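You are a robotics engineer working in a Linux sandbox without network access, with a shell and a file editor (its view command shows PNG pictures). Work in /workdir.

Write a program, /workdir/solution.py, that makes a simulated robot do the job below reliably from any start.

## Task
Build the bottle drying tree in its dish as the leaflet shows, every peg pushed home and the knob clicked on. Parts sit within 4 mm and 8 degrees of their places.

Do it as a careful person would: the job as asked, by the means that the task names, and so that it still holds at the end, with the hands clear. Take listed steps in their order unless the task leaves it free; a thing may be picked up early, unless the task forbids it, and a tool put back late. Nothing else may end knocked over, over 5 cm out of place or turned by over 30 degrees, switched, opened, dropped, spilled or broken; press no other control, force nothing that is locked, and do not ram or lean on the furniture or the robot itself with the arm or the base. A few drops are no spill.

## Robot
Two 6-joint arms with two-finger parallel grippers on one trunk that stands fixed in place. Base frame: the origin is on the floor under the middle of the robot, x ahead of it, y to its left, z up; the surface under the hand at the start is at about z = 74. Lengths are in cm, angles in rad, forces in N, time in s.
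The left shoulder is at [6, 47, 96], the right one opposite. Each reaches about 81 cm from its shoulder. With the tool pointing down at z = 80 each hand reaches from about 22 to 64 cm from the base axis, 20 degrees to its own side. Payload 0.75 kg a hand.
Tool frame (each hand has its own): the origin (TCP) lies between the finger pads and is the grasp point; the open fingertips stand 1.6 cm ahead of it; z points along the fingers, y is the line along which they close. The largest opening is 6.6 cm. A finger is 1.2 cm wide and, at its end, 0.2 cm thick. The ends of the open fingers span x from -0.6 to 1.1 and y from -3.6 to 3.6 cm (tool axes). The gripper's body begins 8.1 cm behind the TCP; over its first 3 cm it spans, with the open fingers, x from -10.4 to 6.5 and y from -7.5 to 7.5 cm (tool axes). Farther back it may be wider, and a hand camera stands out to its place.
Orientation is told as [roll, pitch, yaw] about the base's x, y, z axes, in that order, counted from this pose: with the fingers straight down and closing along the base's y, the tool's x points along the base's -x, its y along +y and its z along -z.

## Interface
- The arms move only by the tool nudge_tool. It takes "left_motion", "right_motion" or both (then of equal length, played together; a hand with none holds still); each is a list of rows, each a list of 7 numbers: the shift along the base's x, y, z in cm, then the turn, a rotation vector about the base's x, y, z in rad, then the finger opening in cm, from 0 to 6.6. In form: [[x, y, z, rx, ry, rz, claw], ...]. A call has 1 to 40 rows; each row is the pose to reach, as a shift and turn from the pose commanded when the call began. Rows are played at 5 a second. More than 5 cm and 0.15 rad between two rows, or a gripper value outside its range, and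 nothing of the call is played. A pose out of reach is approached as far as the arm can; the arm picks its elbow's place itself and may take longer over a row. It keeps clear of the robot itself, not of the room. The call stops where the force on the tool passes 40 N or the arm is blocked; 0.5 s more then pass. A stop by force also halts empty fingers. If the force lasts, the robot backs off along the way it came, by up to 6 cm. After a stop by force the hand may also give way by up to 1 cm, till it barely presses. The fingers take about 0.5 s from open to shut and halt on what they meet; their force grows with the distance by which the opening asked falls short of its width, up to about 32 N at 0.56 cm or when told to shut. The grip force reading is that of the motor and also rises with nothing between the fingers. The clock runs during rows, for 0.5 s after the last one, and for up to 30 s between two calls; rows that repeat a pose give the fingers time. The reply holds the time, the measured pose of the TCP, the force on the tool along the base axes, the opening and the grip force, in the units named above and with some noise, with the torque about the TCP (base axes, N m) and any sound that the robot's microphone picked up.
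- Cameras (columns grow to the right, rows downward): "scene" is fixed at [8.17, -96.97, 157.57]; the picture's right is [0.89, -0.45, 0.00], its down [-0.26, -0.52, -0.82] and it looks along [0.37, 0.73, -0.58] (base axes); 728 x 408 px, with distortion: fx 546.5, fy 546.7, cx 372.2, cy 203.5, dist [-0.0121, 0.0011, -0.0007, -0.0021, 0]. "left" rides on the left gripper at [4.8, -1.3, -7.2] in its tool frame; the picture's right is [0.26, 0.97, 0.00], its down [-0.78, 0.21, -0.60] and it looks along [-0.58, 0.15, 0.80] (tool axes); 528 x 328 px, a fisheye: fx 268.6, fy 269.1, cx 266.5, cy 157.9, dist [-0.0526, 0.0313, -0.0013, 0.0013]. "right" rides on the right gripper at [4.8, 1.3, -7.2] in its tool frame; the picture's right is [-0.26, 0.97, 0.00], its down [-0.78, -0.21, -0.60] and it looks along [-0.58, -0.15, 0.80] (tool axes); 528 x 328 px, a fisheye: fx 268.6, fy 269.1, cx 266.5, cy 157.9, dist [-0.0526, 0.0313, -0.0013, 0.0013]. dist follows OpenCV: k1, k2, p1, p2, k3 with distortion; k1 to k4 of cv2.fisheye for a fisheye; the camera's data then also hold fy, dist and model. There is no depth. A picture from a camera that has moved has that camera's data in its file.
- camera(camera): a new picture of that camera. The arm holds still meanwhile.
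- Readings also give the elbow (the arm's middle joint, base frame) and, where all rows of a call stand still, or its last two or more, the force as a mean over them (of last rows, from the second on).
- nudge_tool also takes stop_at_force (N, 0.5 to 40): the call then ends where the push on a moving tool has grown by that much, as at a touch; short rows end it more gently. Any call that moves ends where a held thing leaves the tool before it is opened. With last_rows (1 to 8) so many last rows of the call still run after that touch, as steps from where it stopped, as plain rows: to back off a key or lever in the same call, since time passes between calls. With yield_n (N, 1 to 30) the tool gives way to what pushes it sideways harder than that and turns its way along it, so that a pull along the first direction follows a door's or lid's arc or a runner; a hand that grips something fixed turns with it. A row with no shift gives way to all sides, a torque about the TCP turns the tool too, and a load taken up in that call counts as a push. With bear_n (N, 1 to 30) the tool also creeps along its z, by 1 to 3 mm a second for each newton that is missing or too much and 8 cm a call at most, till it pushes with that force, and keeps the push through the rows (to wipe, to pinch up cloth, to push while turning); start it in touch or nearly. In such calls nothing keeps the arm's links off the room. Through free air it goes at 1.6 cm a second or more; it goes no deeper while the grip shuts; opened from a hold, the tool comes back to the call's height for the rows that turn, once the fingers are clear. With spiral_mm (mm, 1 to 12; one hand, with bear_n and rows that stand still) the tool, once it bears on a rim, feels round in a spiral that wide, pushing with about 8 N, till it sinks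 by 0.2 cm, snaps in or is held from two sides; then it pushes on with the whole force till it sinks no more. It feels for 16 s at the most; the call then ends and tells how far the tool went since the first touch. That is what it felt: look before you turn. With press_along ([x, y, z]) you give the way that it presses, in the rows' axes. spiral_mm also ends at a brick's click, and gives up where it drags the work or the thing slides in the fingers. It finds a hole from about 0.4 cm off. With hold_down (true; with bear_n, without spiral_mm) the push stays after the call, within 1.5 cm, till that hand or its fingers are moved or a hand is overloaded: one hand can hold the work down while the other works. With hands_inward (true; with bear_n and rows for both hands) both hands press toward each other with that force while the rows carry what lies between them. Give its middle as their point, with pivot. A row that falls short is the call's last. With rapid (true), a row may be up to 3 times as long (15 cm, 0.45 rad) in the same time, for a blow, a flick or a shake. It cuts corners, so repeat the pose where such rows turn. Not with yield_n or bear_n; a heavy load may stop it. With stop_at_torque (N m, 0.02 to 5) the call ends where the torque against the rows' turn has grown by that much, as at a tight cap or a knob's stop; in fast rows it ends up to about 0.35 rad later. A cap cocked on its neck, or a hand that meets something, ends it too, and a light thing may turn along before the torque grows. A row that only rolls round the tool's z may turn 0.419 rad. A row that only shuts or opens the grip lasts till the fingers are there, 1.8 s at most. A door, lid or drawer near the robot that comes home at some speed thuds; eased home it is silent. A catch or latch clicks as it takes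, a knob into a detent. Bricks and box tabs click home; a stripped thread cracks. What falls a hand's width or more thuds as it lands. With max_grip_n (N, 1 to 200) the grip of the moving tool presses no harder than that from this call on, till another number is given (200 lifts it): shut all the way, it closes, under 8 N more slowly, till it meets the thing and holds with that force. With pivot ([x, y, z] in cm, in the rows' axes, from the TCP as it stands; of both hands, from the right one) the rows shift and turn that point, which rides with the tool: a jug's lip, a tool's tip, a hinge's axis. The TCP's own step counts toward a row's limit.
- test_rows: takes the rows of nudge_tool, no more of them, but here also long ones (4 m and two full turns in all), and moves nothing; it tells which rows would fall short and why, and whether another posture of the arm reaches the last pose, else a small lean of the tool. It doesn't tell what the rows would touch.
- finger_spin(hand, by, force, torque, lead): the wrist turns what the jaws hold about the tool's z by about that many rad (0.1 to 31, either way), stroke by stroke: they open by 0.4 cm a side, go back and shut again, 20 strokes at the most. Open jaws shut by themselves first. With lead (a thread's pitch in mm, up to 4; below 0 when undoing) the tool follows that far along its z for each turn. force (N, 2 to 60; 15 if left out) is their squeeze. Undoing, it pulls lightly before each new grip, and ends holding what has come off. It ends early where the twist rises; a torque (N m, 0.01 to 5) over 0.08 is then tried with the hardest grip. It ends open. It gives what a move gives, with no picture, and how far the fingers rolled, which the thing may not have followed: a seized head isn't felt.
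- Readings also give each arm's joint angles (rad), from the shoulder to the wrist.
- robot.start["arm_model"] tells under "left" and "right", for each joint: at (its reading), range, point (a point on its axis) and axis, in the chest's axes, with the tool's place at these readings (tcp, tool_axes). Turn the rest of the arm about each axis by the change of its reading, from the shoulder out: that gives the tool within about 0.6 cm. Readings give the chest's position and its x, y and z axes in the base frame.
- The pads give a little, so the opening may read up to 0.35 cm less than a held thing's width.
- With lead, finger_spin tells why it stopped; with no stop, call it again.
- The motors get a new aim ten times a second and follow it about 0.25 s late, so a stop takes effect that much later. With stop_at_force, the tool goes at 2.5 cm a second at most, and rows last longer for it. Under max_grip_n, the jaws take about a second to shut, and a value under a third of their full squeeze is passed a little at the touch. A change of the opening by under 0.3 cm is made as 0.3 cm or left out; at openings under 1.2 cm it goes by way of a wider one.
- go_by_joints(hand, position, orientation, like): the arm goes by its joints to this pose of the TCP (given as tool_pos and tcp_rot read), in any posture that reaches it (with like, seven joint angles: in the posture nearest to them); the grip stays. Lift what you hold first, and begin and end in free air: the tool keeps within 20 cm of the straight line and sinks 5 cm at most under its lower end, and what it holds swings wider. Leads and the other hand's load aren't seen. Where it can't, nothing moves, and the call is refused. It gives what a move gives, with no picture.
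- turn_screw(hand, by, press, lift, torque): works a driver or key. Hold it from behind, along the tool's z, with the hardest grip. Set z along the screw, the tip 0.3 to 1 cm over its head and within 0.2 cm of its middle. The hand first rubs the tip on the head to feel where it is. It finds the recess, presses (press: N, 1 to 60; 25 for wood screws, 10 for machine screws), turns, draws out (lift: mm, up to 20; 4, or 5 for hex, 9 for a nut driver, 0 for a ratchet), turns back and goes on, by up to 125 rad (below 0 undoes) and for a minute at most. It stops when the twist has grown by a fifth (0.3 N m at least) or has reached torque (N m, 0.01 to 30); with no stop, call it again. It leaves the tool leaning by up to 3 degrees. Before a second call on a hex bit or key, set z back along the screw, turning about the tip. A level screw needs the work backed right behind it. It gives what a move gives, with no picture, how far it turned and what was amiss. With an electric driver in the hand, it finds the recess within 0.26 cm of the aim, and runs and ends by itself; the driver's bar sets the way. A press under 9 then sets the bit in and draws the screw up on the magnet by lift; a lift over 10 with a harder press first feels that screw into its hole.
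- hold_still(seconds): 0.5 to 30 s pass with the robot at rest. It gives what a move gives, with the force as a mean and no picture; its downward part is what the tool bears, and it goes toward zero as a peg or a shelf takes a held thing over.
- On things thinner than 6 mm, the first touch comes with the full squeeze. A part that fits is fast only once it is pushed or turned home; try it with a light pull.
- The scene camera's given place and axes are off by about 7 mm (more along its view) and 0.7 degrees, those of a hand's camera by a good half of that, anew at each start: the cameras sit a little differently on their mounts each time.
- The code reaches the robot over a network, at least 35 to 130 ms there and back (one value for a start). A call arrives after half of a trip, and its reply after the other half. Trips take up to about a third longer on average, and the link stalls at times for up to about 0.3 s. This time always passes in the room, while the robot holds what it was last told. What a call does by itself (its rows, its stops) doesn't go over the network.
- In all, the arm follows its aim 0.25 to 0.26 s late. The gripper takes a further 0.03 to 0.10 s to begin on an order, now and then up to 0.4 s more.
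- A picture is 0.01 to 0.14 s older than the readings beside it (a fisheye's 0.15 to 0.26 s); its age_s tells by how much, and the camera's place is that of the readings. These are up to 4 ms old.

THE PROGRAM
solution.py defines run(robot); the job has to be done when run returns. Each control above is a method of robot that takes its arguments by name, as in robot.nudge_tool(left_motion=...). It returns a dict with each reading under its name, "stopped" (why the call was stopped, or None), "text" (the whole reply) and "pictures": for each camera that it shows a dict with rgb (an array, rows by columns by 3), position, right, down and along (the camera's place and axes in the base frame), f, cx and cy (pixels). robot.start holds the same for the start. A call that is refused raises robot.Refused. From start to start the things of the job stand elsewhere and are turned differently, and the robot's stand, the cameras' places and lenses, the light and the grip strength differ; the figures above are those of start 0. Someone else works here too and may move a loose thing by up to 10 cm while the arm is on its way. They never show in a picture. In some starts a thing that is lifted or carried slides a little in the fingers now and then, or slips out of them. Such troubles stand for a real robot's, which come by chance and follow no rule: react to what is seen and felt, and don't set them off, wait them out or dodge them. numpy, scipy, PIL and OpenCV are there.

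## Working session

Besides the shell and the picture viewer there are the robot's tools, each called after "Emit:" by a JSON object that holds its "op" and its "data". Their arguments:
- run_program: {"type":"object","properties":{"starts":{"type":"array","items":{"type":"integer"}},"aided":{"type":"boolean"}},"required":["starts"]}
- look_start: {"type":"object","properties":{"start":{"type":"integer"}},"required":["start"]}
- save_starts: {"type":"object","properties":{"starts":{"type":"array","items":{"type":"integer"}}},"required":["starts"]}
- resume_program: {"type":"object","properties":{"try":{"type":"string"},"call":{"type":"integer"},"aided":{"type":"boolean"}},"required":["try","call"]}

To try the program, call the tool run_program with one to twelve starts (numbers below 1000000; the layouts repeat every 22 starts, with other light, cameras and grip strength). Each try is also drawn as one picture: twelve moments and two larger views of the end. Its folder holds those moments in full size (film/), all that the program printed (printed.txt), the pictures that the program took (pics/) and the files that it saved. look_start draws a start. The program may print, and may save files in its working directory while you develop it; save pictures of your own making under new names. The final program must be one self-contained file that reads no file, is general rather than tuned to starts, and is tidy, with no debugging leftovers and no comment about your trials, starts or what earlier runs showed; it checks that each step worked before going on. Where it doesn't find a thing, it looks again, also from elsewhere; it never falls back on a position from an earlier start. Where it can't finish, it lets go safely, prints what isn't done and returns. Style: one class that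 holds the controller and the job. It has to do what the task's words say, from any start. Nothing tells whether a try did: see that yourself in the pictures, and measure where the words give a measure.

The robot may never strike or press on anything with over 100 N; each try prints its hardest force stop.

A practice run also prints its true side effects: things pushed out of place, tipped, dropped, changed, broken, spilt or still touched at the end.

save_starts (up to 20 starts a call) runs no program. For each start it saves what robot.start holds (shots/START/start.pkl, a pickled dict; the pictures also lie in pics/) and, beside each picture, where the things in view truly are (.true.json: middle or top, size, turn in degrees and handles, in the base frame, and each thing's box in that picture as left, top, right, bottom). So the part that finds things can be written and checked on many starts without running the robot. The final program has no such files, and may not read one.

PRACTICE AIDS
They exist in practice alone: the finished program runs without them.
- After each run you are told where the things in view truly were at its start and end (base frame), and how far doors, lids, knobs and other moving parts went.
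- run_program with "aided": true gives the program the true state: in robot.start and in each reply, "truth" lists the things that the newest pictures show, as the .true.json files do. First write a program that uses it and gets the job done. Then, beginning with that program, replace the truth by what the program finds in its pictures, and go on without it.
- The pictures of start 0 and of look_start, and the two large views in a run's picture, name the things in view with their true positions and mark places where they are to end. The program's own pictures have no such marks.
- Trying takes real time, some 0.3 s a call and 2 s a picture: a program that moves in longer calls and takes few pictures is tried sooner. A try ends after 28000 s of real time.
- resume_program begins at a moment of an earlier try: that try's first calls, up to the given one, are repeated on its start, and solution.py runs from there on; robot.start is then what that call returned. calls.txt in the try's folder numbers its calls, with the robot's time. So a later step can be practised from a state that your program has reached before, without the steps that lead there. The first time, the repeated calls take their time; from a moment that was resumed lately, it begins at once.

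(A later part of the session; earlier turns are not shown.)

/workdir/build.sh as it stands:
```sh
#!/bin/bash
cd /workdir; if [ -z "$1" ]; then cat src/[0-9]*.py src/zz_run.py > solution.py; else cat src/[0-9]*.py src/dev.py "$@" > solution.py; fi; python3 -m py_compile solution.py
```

```bash
cd /workdir; cat src/30_hands.py
```

```text
    # ---------------------------------------------------------------- handling
    # A task is a record of an arm, a part and the hold on it, and of the part's parent and its seat on that.

    def lose(self, arm):
        """Notes that the held part is gone; unless it sits on the tree, it is somewhere under the hand."""
        part, arm.load = arm.load.part, None
        part.state = "built" if part in self.built else "missing"
        if part.state == "missing":
            part.frame, part.sought, part.astray = pose(place=[*self.tool(arm)[:2, 3], BOARD]), False, True

    def withdraw(self):
        """Brings the hands back into free air, the way they came."""
        arms = [arm for arm in self.arms.values() if arm.way_out is not None]
        for arm in arms:
            if not arm.load and arm.opening == 0:
                self.grip([arm], KIT["peg"].opening)
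        goals = [(arm, arm.way_out) for arm in arms]
        for arm in arms:
            arm.way_out = None
        if goals:
            self.slide(goals)

    def take(self, tasks):
        """Grips each task's part, going by what the hand's camera sees on the way."""
        kit, arms = KIT[tasks[0].part.kind], [task.arm for task in tasks]

        def grasps(back):
            return [(task.arm, raised(task.part.frame @ task.hold, -back)) for task in tasks]

        for k, task in enumerate(tasks):
            task.arm.opening = kit.opening
            self.travel(*grasps(kit.retreat)[k])
            task.arm.way_out = self.tool(task.arm)
            self.expect([task.arm], [task.part])
        if any(sideways(goal[:3, 3] - self.tool(arm)[:3, 3], goal[:3, 2]) > 0.6 for arm, goal in grasps(kit.retreat)):
            self.slide(grasps(kit.retreat))
        for arm, goal in grasps(kit.retreat):
            arm.way_out = goal
        self.slide(grasps(3.3))
        self.inch(grasps(2.6))
        for task in tasks:
            self.expect([task.arm], [task.part])
        self.inch(grasps(1.9))
        self.inch(grasps(1.2))
        self.shake([(arm, goal, NO_PUSH) for arm, goal in grasps(0)])
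        self.grip(arms, 0)
        if any(self.width(arm) > kit.width + 0.15 for arm in arms):
            self.shake([(arm, self.tool(arm), NO_PUSH) for arm in arms])
        for task in tasks:
            if abs(self.width(task.arm) - kit.width) < 0.35:
                self.note_load(task)
            else:
                self.grip([task.arm], kit.opening)
                task.part.state = "built" if task.part in self.built else "missing"
        if not all(arm.load for arm in arms):
            raise Trouble(f"the fingers did not get the {tasks[0].part.kind}")

    def note_load(self, task):
        """Notes where a gripped part lies in the hand; the pads have centred it between them."""
        arm, part, meant = task.arm, task.part, inverse(task.hold)
        miss = twist_between(meant, inverse(self.tool(arm)) @ part.frame)
        frame = inverse(self.true_mount(arm)) @ nudged(meant, miss * [0, 1, 0, 1, 0, 1])
        if part.state == "loose":
            arm.way_out = shifted(self.tool(arm), 3 * UP)
        if part.rack:
            holder = self.those("holder", "missing")[0]
            self.attach(holder, part, np.eye(4), np.zeros(6))
            holder.state = "loose"
        arm.load = Record(part=part, frame=frame, taken=frame)
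        part.state, part.rack = "held", False

    def let_go(self, arms, state):
        for arm in arms:
            arm.way_out = raised(self.tool(arm), -KIT[arm.load.part.kind].retreat)
            opening, arm.load.part.state, arm.load = KIT[arm.load.part.kind].opening, state, None
        self.grip(arms, opening)
        self.withdraw()

    def put_down(self, arm, frame):
        """Stands the held part on the board."""
        part = arm.load.part

        def goal(height):
            return raised(frame, height) @ inverse(self.in_hand(arm))

        self.travel(arm, goal(5))
        self.watch(arm)
        if not self.vacant(part.kind, frame[:3, 3], 0):
            raise Trouble("the place is taken")
        arm.way_out = goal(5)
        self.slide([(arm, goal(3.6))])
        for height in (3.0, 2.5, 2.0):
            self.inch([(arm, goal(height))])
        for height in (1.2, 0.5, -0.1):
            self.shake([(arm, goal(height), NO_PUSH)])
        if self.place_of(part)[2, 3] > BOARD + 0.7:
            raise Trouble(f"the {part.kind} does not go down")
        part.frame, part.keyed = frame, part.kind == "hub"
        self.forget(part, 0.3, 0.05)
        self.let_go([arm], "loose")

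    def off_seat(self, task):
        """Where a task's part is, in the axes of its seat."""
        return (inverse(task.parent.frame @ task.seat) @ self.place_of(task.part))[:3, 3]

    def over_seat(self, task, height):
        """The tool's pose that has the held part at a height over its seat, as far aside as the task is feeling."""
        return task.parent.frame @ task.seat @ pose(place=[*task.aside, height]) @ inverse(self.in_hand(task.arm))

    def sight(self, task):
        self.expect(task.eyes, [task.parent] if task.part.kind == "peg" else self.built[::-1] + [self.dish])

    def post_lookout(self, task):
        """Has the other hand watch a task's seat from the side, if it can get there."""
        arm, kit, seated = task.arm, KIT[task.part.kind], self.over_seat(task, 0)
        busy = [self.arm_balls(arm, self.joints_for(arm, tool), kit.opening, True) + [0, 0, 0, 1.5]
                for tool in (seated, raised(seated, -kit.retreat), self.over_seat(task, kit.way + 4))]
        if self.inspect(self.other(arm), carry(task.parent.frame @ task.seat, 2 * UP), 0.0, 0.7, 12, busy):
            task.eyes = [arm, self.other(arm)]

    def line_up(self, tasks):
        """Brings parts down to their seats in small steps, looking at both on the way."""
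        way = KIT[tasks[0].part.kind].way

        def goals(gap):
            return [(task.arm, self.over_seat(task, way + gap)) for task in tasks]

        arriving = [task for task in tasks if task.arm.way_out is None]
        for task in arriving:
            self.travel(task.arm, self.over_seat(task, way + 4))
            task.arm.way_out = self.over_seat(task, way + 4)
            if task.part.kind != "peg":
                self.watch(task.arm)
                self.post_lookout(task)
            self.sight(task)
        if arriving:
            self.slide(goals(2.3))
            self.inch(goals(1.7))
        for _ in range(3):
            before = goals(1.2)
            self.inch(before)
            for task in tasks:
                self.sight(task)
            if all(np.linalg.norm(old[:3, 3] - new[:3, 3]) < 0.4 for (_, old), (_, new) in zip(before, goals(1.2))):
                break
            self.slide(goals(1.8))
        self.inch(goals(0.75))
        self.inch(goals(0.35))
        self.shake([(arm, goal, NO_PUSH) for arm, goal in goals(-0.2)])

    def depth(self, task):
        """How far a task's part has gone onto its seat; not at all if it is beside it.

        A part that has once been well in is caught: if it seems to be aside later, the tree has given way.
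        """
        x, y, height = self.off_seat(task)
        depth, aside = KIT[task.part.kind].way - height, np.hypot(x, y)
        task.caught |= depth > 1.2 and aside < 0.4
        return depth * (task.caught or aside < 0.8)

    def entered(self, task):
        return self.depth(task) > np.clip(np.hypot(*self.off_seat(task)[:2]), ENTERED, FIRM)

    def press(self, tasks, trial):
        """Pushes parts ever harder till they go no further. False if one has not entered under the trial push."""
        kind, self.clicked = tasks[0].part.kind, False
        kit, pushes, stalls = KIT[kind], list(KIT[kind].pushes), 0
        while pushes:
            before = np.array([self.depth(task) for task in tasks])
            self.shake([(task.arm, self.over_seat(task, max(kit.way - depth - 0.45, -0.7)),
                         -pushes[0] * (task.parent.frame @ task.seat)[:3, 2]) for task, depth in zip(tasks, before)])
            depths = np.array([self.depth(task) for task in tasks])
            if not all(map(self.entered, tasks)) and (pushes[0] >= min(trial, pushes[-1]) or not depths.all()):
                return False
            gain = (np.minimum(depths, kit.way) - before).max()
            stalls = (stalls + 1) * (gain < 0.1)
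            if kind == "knob" and (self.clicked or depths.min() > kit.way + 0.5):
                break
            if kind == "peg" and stalls >= 3 and depths.min() > kit.way - HOME:
                break
            if gain < 0.25:
                pushes.pop(0)
        return True

    def ease(self, tasks):
        """Ends the push on parts and looks where they are now."""
        self.relax([task.arm for task in tasks])
        self.loosen(self.dish, 0.1, 0.02)
        for task in tasks:
            for arm in task.eyes:
                self.watch(arm)

    def assemble(self, tasks):
        """Puts parts on their seats at the same time; one that sits there already is gripped and pushed again."""
        outside = [task for task in tasks if task.part.state == "held"]
        sitting = [task for task in tasks if task not in outside]
        for task in tasks:
            task.part.parent, task.part.seat = task.parent, task.seat
        self.loosen(self.dish, 0.1, 0.02)
        try:
            for aside, trial in FEELERS:
                for task in outside:
                    task.aside = aside
                if outside:
                    self.line_up(outside)
                if sitting:
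                    self.take(sitting)
                sitting, pressed = [], self.press(tasks, trial)
                outside = [task for task in tasks if not self.entered(task)]
                if pressed:
                    self.ease(tasks)
                    outside = [task for task in tasks if self.depth(task) < FIRM]
                else:
                    self.relax([task.arm for task in tasks])
                if not outside:
                    break
                self.slide([(task.arm, shifted(self.tool(task.arm), 1.7 * (task.parent.frame @ task.seat)[:3, 2]))
                            for task in outside], 0.5)
                self.loosen(self.dish, 0.1, 0.02)
            else:
                tasks[0].part.keyed = tasks[0].part.kind == "hub"
                self.loosen(self.dish, 0.3, 0.3)
                raise Trouble(f"a {tasks[0].part.kind} does not go onto its seat")
        except Trouble:
            entered = [task for task in tasks if task.arm.load and self.entered(task)]
            if entered:
                self.ease(entered)
            raise
        finally:
            self.leave([task for task in tasks if task.arm.load and self.depth(task) > FIRM])

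    def leave(self, tasks):
        """Lets go of parts on their seats and checks how they sit."""
        if not tasks:
            return
        for task in tasks:
            task.part.proud = max(self.off_seat(task)[2], 0)
            task.part.pressings += 1
            self.built += [task.part] * (task.part not in self.built)
        self.loosen(self.dish, 0.2, 0.03)
        self.let_go([task.arm for task in tasks], "built")
        self.check_seats([arm for task in tasks for arm in task.eyes], [task.part for task in tasks])

    def check_seats(self, arms, parts):
        """Measures by how much built parts stand proud of their seats; only a view from the side shows that one does.

        One that doesn't show on its seat is missing.
        """
        target, doubtful, unseen = carry(parts[0].frame, 3 * UP), list(parts), list(parts)
        nearest = self.nearest_arm(target)
        for swing, arm in [(0.0, None), *product((0.0, 0.7, -0.7), (nearest, self.other(nearest)))]:
            for part in doubtful:
                self.attach(part, part.parent, raised(part.seat, part.proud),
                            np.add(PLAY[part.kind], [0.02, 0.02, 0, 0, 0, 0.4]))
            views = [self.inspect(arm, target, swing, 0.6, 10)] if arm else [self.watch(arm) for arm in arms]
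            for view, part in product(filter(None, views), list(doubtful)):
                if part in view.found and part in doubtful:
                    proud = (inverse(part.parent.frame @ part.seat) @ part.frame)[2, 3]
                    sight = unit(carry(part.frame, 3 * UP) - self.camera(view)[:3, 3])
                    part.proud, unseen = proud * (proud > HOME), [other for other in unseen if other is not part]
                    if not part.proud or arm and sideways(sight, part.frame[:3, 2]) > 0.7:
                        doubtful.remove(part)
            if not doubtful:
                return
            self.loosen(self.dish, 0.5, 0.1)
        for part in unseen:
            self.built.remove(part)
            part.state, part.sought, part.astray = "missing", False, True
        if unseen:
            raise Trouble(f"a {unseen[0].kind} did not stay on its seat")

    def turned(self):
        """By how much the dish has been turned since the first hub went on."""
        return wrapped(heading(self.dish.frame) - heading(self.site))

    def move_tree(self, task, legs):
        """Takes the tree along the board through lists of motions, gripping the top post and lifting its hub a hair.

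        A grip with a lead twists the hubs through their play as it closes.
        """
        arm, hub = task.arm, task.part
        self.take([task])
        start = shifted(swing_about(hub.frame, -heading(legs[0][0])) @ self.tool(arm), 0.15 * UP)
        try:
            for motions in legs:
                self.through({arm.name: self.leading(arm, [motion @ start for motion in motions])})
            end = legs[-1][-1] @ start
            self.shake([(arm, shifted(end, (start[2, 3] - end[2, 3]) * UP), NO_PUSH)])
        finally:
            motion = self.tool(arm) @ inverse(start)
            shift = (motion @ hub.frame - hub.frame)[:3, 3] * [1, 1, 0]
            self.dish.frame = shifted(spun(self.dish.frame, heading(motion)), shift)
            self.loosen(self.dish, 0.5, 0.2)
            if arm.load:
                self.let_go([arm], "built")
        self.expect([arm], [hub])

    def turn_tree(self, hub, angle):
        """Turns the tree as far towards an angle as one stroke goes, and takes back what the dish has strayed.

        The hand rises once the twist binds the posts in their holes, which takes weight off the dish. Dying swings
        at the end centre each hub in its play. The lag is by how many steps the tree tends to fall short.
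        """
        tiers, step, before = len(self.those("hub", "built")), KEY_PLAY * np.sign(angle), self.turned()
        stray = (self.dish.frame - self.site)[:3, 3]
        back = -stray / max(np.linalg.norm(stray), 1) * (np.linalg.norm(stray) < 4) * [1, 1, 0]
        motions = [shifted(swing_about(self.dish.frame, k * step), back * min(k / 6, 1))
                   for k in range(round(angle / step + self.lag) + tiers + 1)]
        task = self.plan_stroke(hub, motions, tiers + 5, (0, tiers + 1))
        if task is None:
            self.barred = np.sign(angle)
            raise Trouble("the tree cannot be turned that way")
        steps = task.count - 1 - tiers
        stroke = [shifted(motions[k], UP * np.interp(k - tiers, (0, 4, 20), RISE)) for k in range(task.lead, task.count)]
        stops = [max(steps + (tiers - k) * (-1) ** k, task.lead) for k in range(tiers + 1)]
        swings = [[motions[round(k)] for k in np.linspace(a, b, abs(b - a) + 1)] for a, b in zip(stops, stops[1:])]
        self.move_tree(task, [stroke] + swings)
        self.lag = np.clip((self.lag + steps - wrapped(self.turned() - before) / step) / 2, 0, 4)

    def draw_near(self, hub):
        """Slides the dish a little towards the robot if the arms would have to stretch too far."""
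        shift = self.plan_shift()
        self.site = shifted(self.dish.frame, shift)
        motions = [pose(place=shift * share) for share in np.linspace(0, 1, 12)]
        task = self.plan_stroke(hub, motions, len(motions)) if shift.any() else None
        if task:
            self.move_tree(task, [motions])
```

```bash
cd /workdir; cat src/35_plans.py src/40_job.py src/zz_run.py
```

```text
    # ---------------------------------------------------------------- planning

    def holds(self, arm, parts):
        """For each style of grip the handiest way to grip one of these parts, as a task without a seat."""
        if arm.load:
            return [Record(arm=arm, part=part, hold=inverse(self.in_hand(arm)), cost=0.0)
                    for part in parts if part is arm.load.part]
        best = {}
        for part in parts:
            kit, obstacles, lying = KIT[part.kind], self.obstacles([part]), part in self.lying(part.kind)
            count = {"loose": 4 if part.kind == "hub" else 16, "built": 1}.get(part.state, 0)
            styles = product(FALLEN_LEANS if lying else kit.leans, (0.0, 1.3, 2.6) if lying and part.kind == "peg" else (0.0,))
            for (lean, shift), k in product(styles, range(count)):
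                hold = pose(about_z(2 * np.pi * k / count), shift * UP) @ hold_on(part.kind, lean)
                tool, cost = part.frame @ hold, 0.6 * lean + 0.1 * shift
                if lying and tool[2, 2] > -0.76:
                    continue
                if part.state == "loose":
                    cost += self.effort(arm, [tool, raised(tool, -kit.retreat), shifted(tool, 3 * UP), shifted(tool, 9 * UP)],
                                        kit.opening, obstacles, floor=min(BOARD, tool[2, 3] - 2.2))
                if cost < (best[lean, shift].cost if (lean, shift) in best else np.inf):
                    best[lean, shift] = Record(arm=arm, part=part, hold=hold, cost=cost)
        return list(best.values())

    def placings(self, holds, parent, seat, motion=STILL):
        """The tasks, best first, that bring a part in one of these holds to a seat on the tree after a motion of it."""
        tasks = []
        for task in holds:
            part, kit = task.part, KIT[task.part.kind]
            obstacles = self.obstacles([part] + [parent] * (part.kind == "knob"), motion)
            count = 4 if part.keyed else 16
            angles, costs = 2 * np.pi * np.arange(count) / count, np.zeros(count)
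            if part.kind == "peg":
                angles, costs = np.pi + PEG_SPINS - np.arctan2(-task.hold[0, 1], task.hold[1, 1]), 0.3 * abs(PEG_SPINS)
            targets = [motion @ parent.frame @ spun(seat, angle) for angle in angles]
            costs += [self.effort(task.arm, [target @ task.hold, raised(target @ task.hold, -kit.retreat),
                                             raised(target, kit.way + 4) @ task.hold], kit.opening, obstacles)
                      for target in targets]
            if part.kind == "cup" and not part.keyed:
                costs += min(costs.reshape(4, 4).min(0).max(), 6)
            tasks += [Record(**{**vars(task), "cost": task.cost + cost}, parent=parent, seat=spun(seat, angle),
                             tool=target @ task.hold, aside=(0, 0), caught=False, eyes=[task.arm])
                      for angle, target, cost in zip(angles, targets, costs) if cost < np.inf]
        return sorted(tasks, key=lambda task: task.cost)

    def plan_part(self, part, parent):
        """The best task that puts a part on the top of the tree, or None."""
        height = {"dish": DISH_SEAT, "hub": HUB_SEAT, "cup": CUP_SEAT}[parent.kind]
        seat = pose(about_z(QUARTER / 2 * (parent.kind == "hub")), height * UP)
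        holds = [task for arm in self.arms.values() for task in self.holds(arm, [part])]
        return next(iter(self.placings(holds, parent, seat)), None)

    def plan_pair(self, hub):
        """The tasks for the next two opposite pegs of a hub, and by how much the tree has to turn for them."""
        pegs = {round(np.arctan2(peg.seat[1, 3], peg.seat[0, 3]) / QUARTER) % 4: peg
                for peg in self.built if peg.parent is hub and peg.kind == "peg"}
        undone = [k for k in range(4) if not all(j in pegs and self.finished(pegs[j]) for j in (k, (k + 2) % 4))]
        begun = [k for k in undone if k in pegs or (k + 2) % 4 in pegs]
        ready = [peg for peg in self.those("peg", "loose", "held") if peg not in self.lying("peg")]
        spare = {arm.name: self.holds(arm, ready) for arm in self.arms.values()}
        choices = []
        for k in begun or undone:
            facing = heading(hub.frame) + k * QUARTER
            choices += [(0.0, 0.0, k)] * bool(np.sin(facing) > 0.6)
            choices += [(1 + 0.2 * abs(spin) + 0.3 * abs(self.turned() + spin) + 9 * (spin * self.barred > 0), spin, k)
                        for spin in wrapped(PAIR_HEADINGS - facing) if 0.1 < abs(spin) < 2.2]
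        best = (np.inf, None, 0.0)
        for cost, spin, k in sorted(choices):
            if cost >= best[0]:
                break
            sides = [self.placings(self.holds(arm, [pegs[j]]) if j in pegs else spare[arm.name], hub,
                                   raised(socket_frame(j), -SOCKET_DEPTH), swing_about(self.dish.frame, spin))[:8]
                     for arm, j in zip(self.arms.values(), (k, (k + 2) % 4))]
            for task in sides[0] + sides[1]:
                task.balls = self.arm_balls(task.arm, self.joints_for(task.arm, task.tool), KIT["peg"].opening)
            for pair in product(*sides):
                gap = gap_between(pair[0].balls, pair[1].balls)
                total = cost + pair[0].cost + pair[1].cost + max(3 - gap, 0)
                if gap > 1.2 and total < best[0] and pair[0].part is not pair[1].part:
                    best = (total, list(pair), spin)
        return best[1:]

    def plan_stroke(self, hub, motions, least, leads=(0,)):
        """The task with which an arm grips the top post to take the tree through at least so many of these
        motions, or None. Its lead numbers the motion at which it grips, its count tells how many it manages."""
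        kit, best = KIT["hub"], (np.inf, None)
        obstacles = [self.obstacles([hub], motion) for motion in motions]
        for arm, lean, k, lead in product(self.arms.values(), STROKE_LEANS, range(4), leads):
            hold, worst = pose(about_z(k * QUARTER), 0.1 * UP) @ hold_on("hub", lean), 0.0
            for count in () if arm.load else range(lead + 1, len(motions) + 1):
                tool = motions[count - 1] @ hub.frame @ hold
                worst = max(worst, self.effort(arm, [tool, raised(tool, -kit.retreat)], kit.opening, obstacles[count - 1]))
                if worst == np.inf:
                    break
                cost = worst + lean + 0.4 * lead + 1.5 * (count < len(motions)) + 0.4 * (len(motions) - count)
                if count >= min(least, len(motions)) and cost < best[0]:
                    ahead = pose(about_z(heading(motions[lead]))) @ hold
                    best = (cost, Record(arm=arm, part=hub, hold=ahead, lead=lead, count=count))
        return best[1]

    def plan_shift(self):
        """A short free shift of the dish after which both arms reach well round the tree; zero if they do now."""
        middle = self.dish.frame[:3, 3]

        def stretch(shift):
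            reaches = np.array([np.linalg.norm((middle + shift - arm.shoulder)[:2]) for arm in self.arms.values()])
            return max(reaches.min() - 60, 0) + max(reaches.max() - 68, 0) + 0.3 * np.linalg.norm(shift)

        shifts = [length * about_z(angle)[:, 0] for length in (2.5, 3.2, 3.8) for angle in np.arange(1.9, 4.5, 0.2)]
        free = [shift for shift in shifts
                if all(self.vacant("dish", middle + shift * share, 1.5, self.dish) for share in (0.5, 1))]
        return min([np.zeros(3)] + free, key=stretch)

    def plan_stand(self, task, suits):
        """A free place, nearest first, on which a part in this hold can be stood and which suits, or None."""
        arm, part, kit = task.arm, task.part, KIT[task.part.kind]
        obstacles, middle = self.obstacles([part]), self.dish.frame[:3, 3]
        places = [np.array([x, middle[1] + y, BOARD]) for y in range(-22, 23, 4)
                  for x in np.arange(max(self.leaflet_foot() - 29, 24), self.leaflet_foot() - 6, 4)]
        for place in sorted(places, key=lambda place: np.linalg.norm(place - self.parking(arm)[:3, 3] * [1.3, 0.3, 1])):
            if not self.vacant(part.kind, place, 2.5, part):
                continue
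            frames = [pose(about_z(k * QUARTER / 4), place) for k in range(16)]
            costs = [self.effort(arm, [frame @ task.hold, raised(frame @ task.hold, -kit.retreat),
                                       raised(frame, 5) @ task.hold], kit.opening, obstacles) for frame in frames]
            if min(costs) < 3 and suits(part, frames[np.argmin(costs)]):
                return frames[np.argmin(costs)]
        return None

    # ---------------------------------------------------------------- the job

    def set_aside(self, arm):
        """Frees a hand."""
        frame = self.plan_stand(self.holds(arm, [arm.load.part])[0], lambda *_: True)
        if frame is None:
            raise Trouble(f"there is no place for the {arm.load.part.kind}")
        self.put_down(arm, frame)

    def relay(self, part, suits):
        """Stands a part on a place that suits. False if there is no way to do that."""
        holds = [task for arm in self.arms.values() for task in self.holds(arm, [part])]
        for task in sorted(holds, key=lambda task: task.cost):
            frame = self.plan_stand(task, suits)
            if frame is not None:
                self.take([task])
                self.withdraw()
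                self.put_down(task.arm, frame)
                return True
        return False

    def need(self, kind):
        """Raises the trouble that there is no part of a kind to go on with, and has missing ones sought again."""
        missing = self.those(kind, "missing", "glimpsed")
        for part in missing:
            part.sought = False
        raise Trouble(f"a {kind} is not to be found" if missing else f"no {kind} can be brought to its seat")

    def add_part(self, parts, kind, parent):
        """One move towards having one of these parts on the top of the tree; the most awkward hub goes first."""
        def suits(part, frame):
            before, part.frame = part.frame, frame
            task, part.frame = self.plan_part(part, parent), before
            return task is not None

        parts = [part for part in parts if part.state == "held"] or parts
        tasks = [task for task in (self.plan_part(part, parent) for part in parts) if task]
        if not tasks:
            laden = [arm for arm in self.arms.values() if arm.load]
            if laden:
                self.set_aside(laden[0])
            elif not any(self.relay(part, suits) for part in parts if part.state == "loose"):
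                self.need(kind)
            return
        task = max(tasks, key=lambda task: task.cost)
        if task.part.state == "loose":
            self.take([task])
        elif kind == "cup" and not task.part.keyed:
            self.key_cup(task.arm)
        else:
            self.assemble([task])

    def add_pegs(self, hub):
        """One move towards the next two pegs. They go in together, so that their pushes do not tip the tree."""
        if any(self.relay(peg, lambda *_: True) for peg in self.lying("peg")):
            return
        tasks, spin = self.plan_pair(hub)
        laden = [arm for arm in self.arms.values() if arm.load]
        if tasks is None and not laden:
            self.need("peg")
        elif tasks is None or spin and len(laden) == 2:
            self.set_aside(laden[0])
        elif spin:
            self.turn_tree(hub, spin)
        elif any(task.part.state == "loose" for task in tasks):
            self.take([task for task in tasks if task.part.state == "loose"])
        else:
            self.barred = 0
            self.assemble(tasks)

    def home(self, part):
        return self.clicked if part.kind == "knob" else not part.proud

    def finished(self, part):
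        """Whether a built part is home, or more pressing would not help."""
        return self.home(part) or part.pressings >= 3

    def undone(self, done):
        """What the leaflet still asks for."""
        home = [part.kind for part in self.built if done(part)]
        return {kind: KIT[kind].count - home.count(kind) for kind in ("hub", "peg", "cup", "knob")
                if home.count(kind) < KIT[kind].count}

    def step(self):
        """Does the next thing that the state of the job calls for."""
        self.withdraw()
        for arm in self.arms.values():
            if not arm.calibrated:
                self.calibrate(arm)
        if self.dish.state != "loose" or not all(part.sought for part in self.unfound()):
            self.search()
        stack = [self.dish] + [part for part in self.built if part.kind != "peg"]
        top = stack[-1]
        pegs = [part for part in self.built if part.kind == "peg" and part.parent is top and self.finished(part)]
        if self.dish.state != "loose":
            self.need("dish")
        elif not self.dish.keyed:
            self.key_dish()
        elif not self.finished(top):
            self.add_part([top], top.kind, top.parent)
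        elif top.kind == "hub" and self.site is None:
            self.draw_near(top)
        elif top.kind == "hub" and len(pegs) < 4:
            self.add_pegs(top)
        elif STACK[len(stack)] == "cup" and abs(self.turned()) > 0.35 and self.idle < 7:
            self.turn_tree(top, -self.turned())
        else:
            self.add_part(self.those(STACK[len(stack)], "loose", "held"), STACK[len(stack)], top)

    def attempt(self, action, *arguments):
        try:
            action(*arguments)
        except (Trouble, self.robot.Refused) as trouble:
            print("Setback:", trouble)

    def clear_hands(self):
        self.attempt(self.withdraw)
        for arm in self.arms.values():
            for _ in range(3):
                if arm.load:
                    self.attempt(self.set_aside, arm)
                    self.attempt(self.withdraw)
            self.attempt(self.travel, arm, self.parking(arm))

    def build(self):
        """Works until the tree is finished, or until many moves in a row have brought it no further."""
        least = np.inf
        while self.undone(self.finished) and self.idle < 16:
            self.attempt(self.step)
            left = sum(self.undone(self.finished).values())
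            least, self.idle = min(least, left), (self.idle + 1) * (left >= least)
        self.clear_hands()
        left = ", ".join(f"{count} x {kind}" for kind, count in self.undone(self.home).items())
        print(f"Not in place: {left}." if left else "The drying tree is built.")


def run(robot):
    builder = TreeBuilder(robot)
    builder.wake()
    builder.build()
```

```bash
cd /workdir; cp -r src old/src_034; ./build.sh; wc -l solution.py; awk 'length>120' solution.py | wc -l; grep -nE "truth|open\(|pickle|import" solution.py
```

```text
1960 solution.py
13
5:from itertools import product
6:from types import SimpleNamespace as Record
8:import cv2
9:import numpy as np
10:from scipy.spatial.distance import cdist
11:from scipy.spatial.transform import Rotation
```

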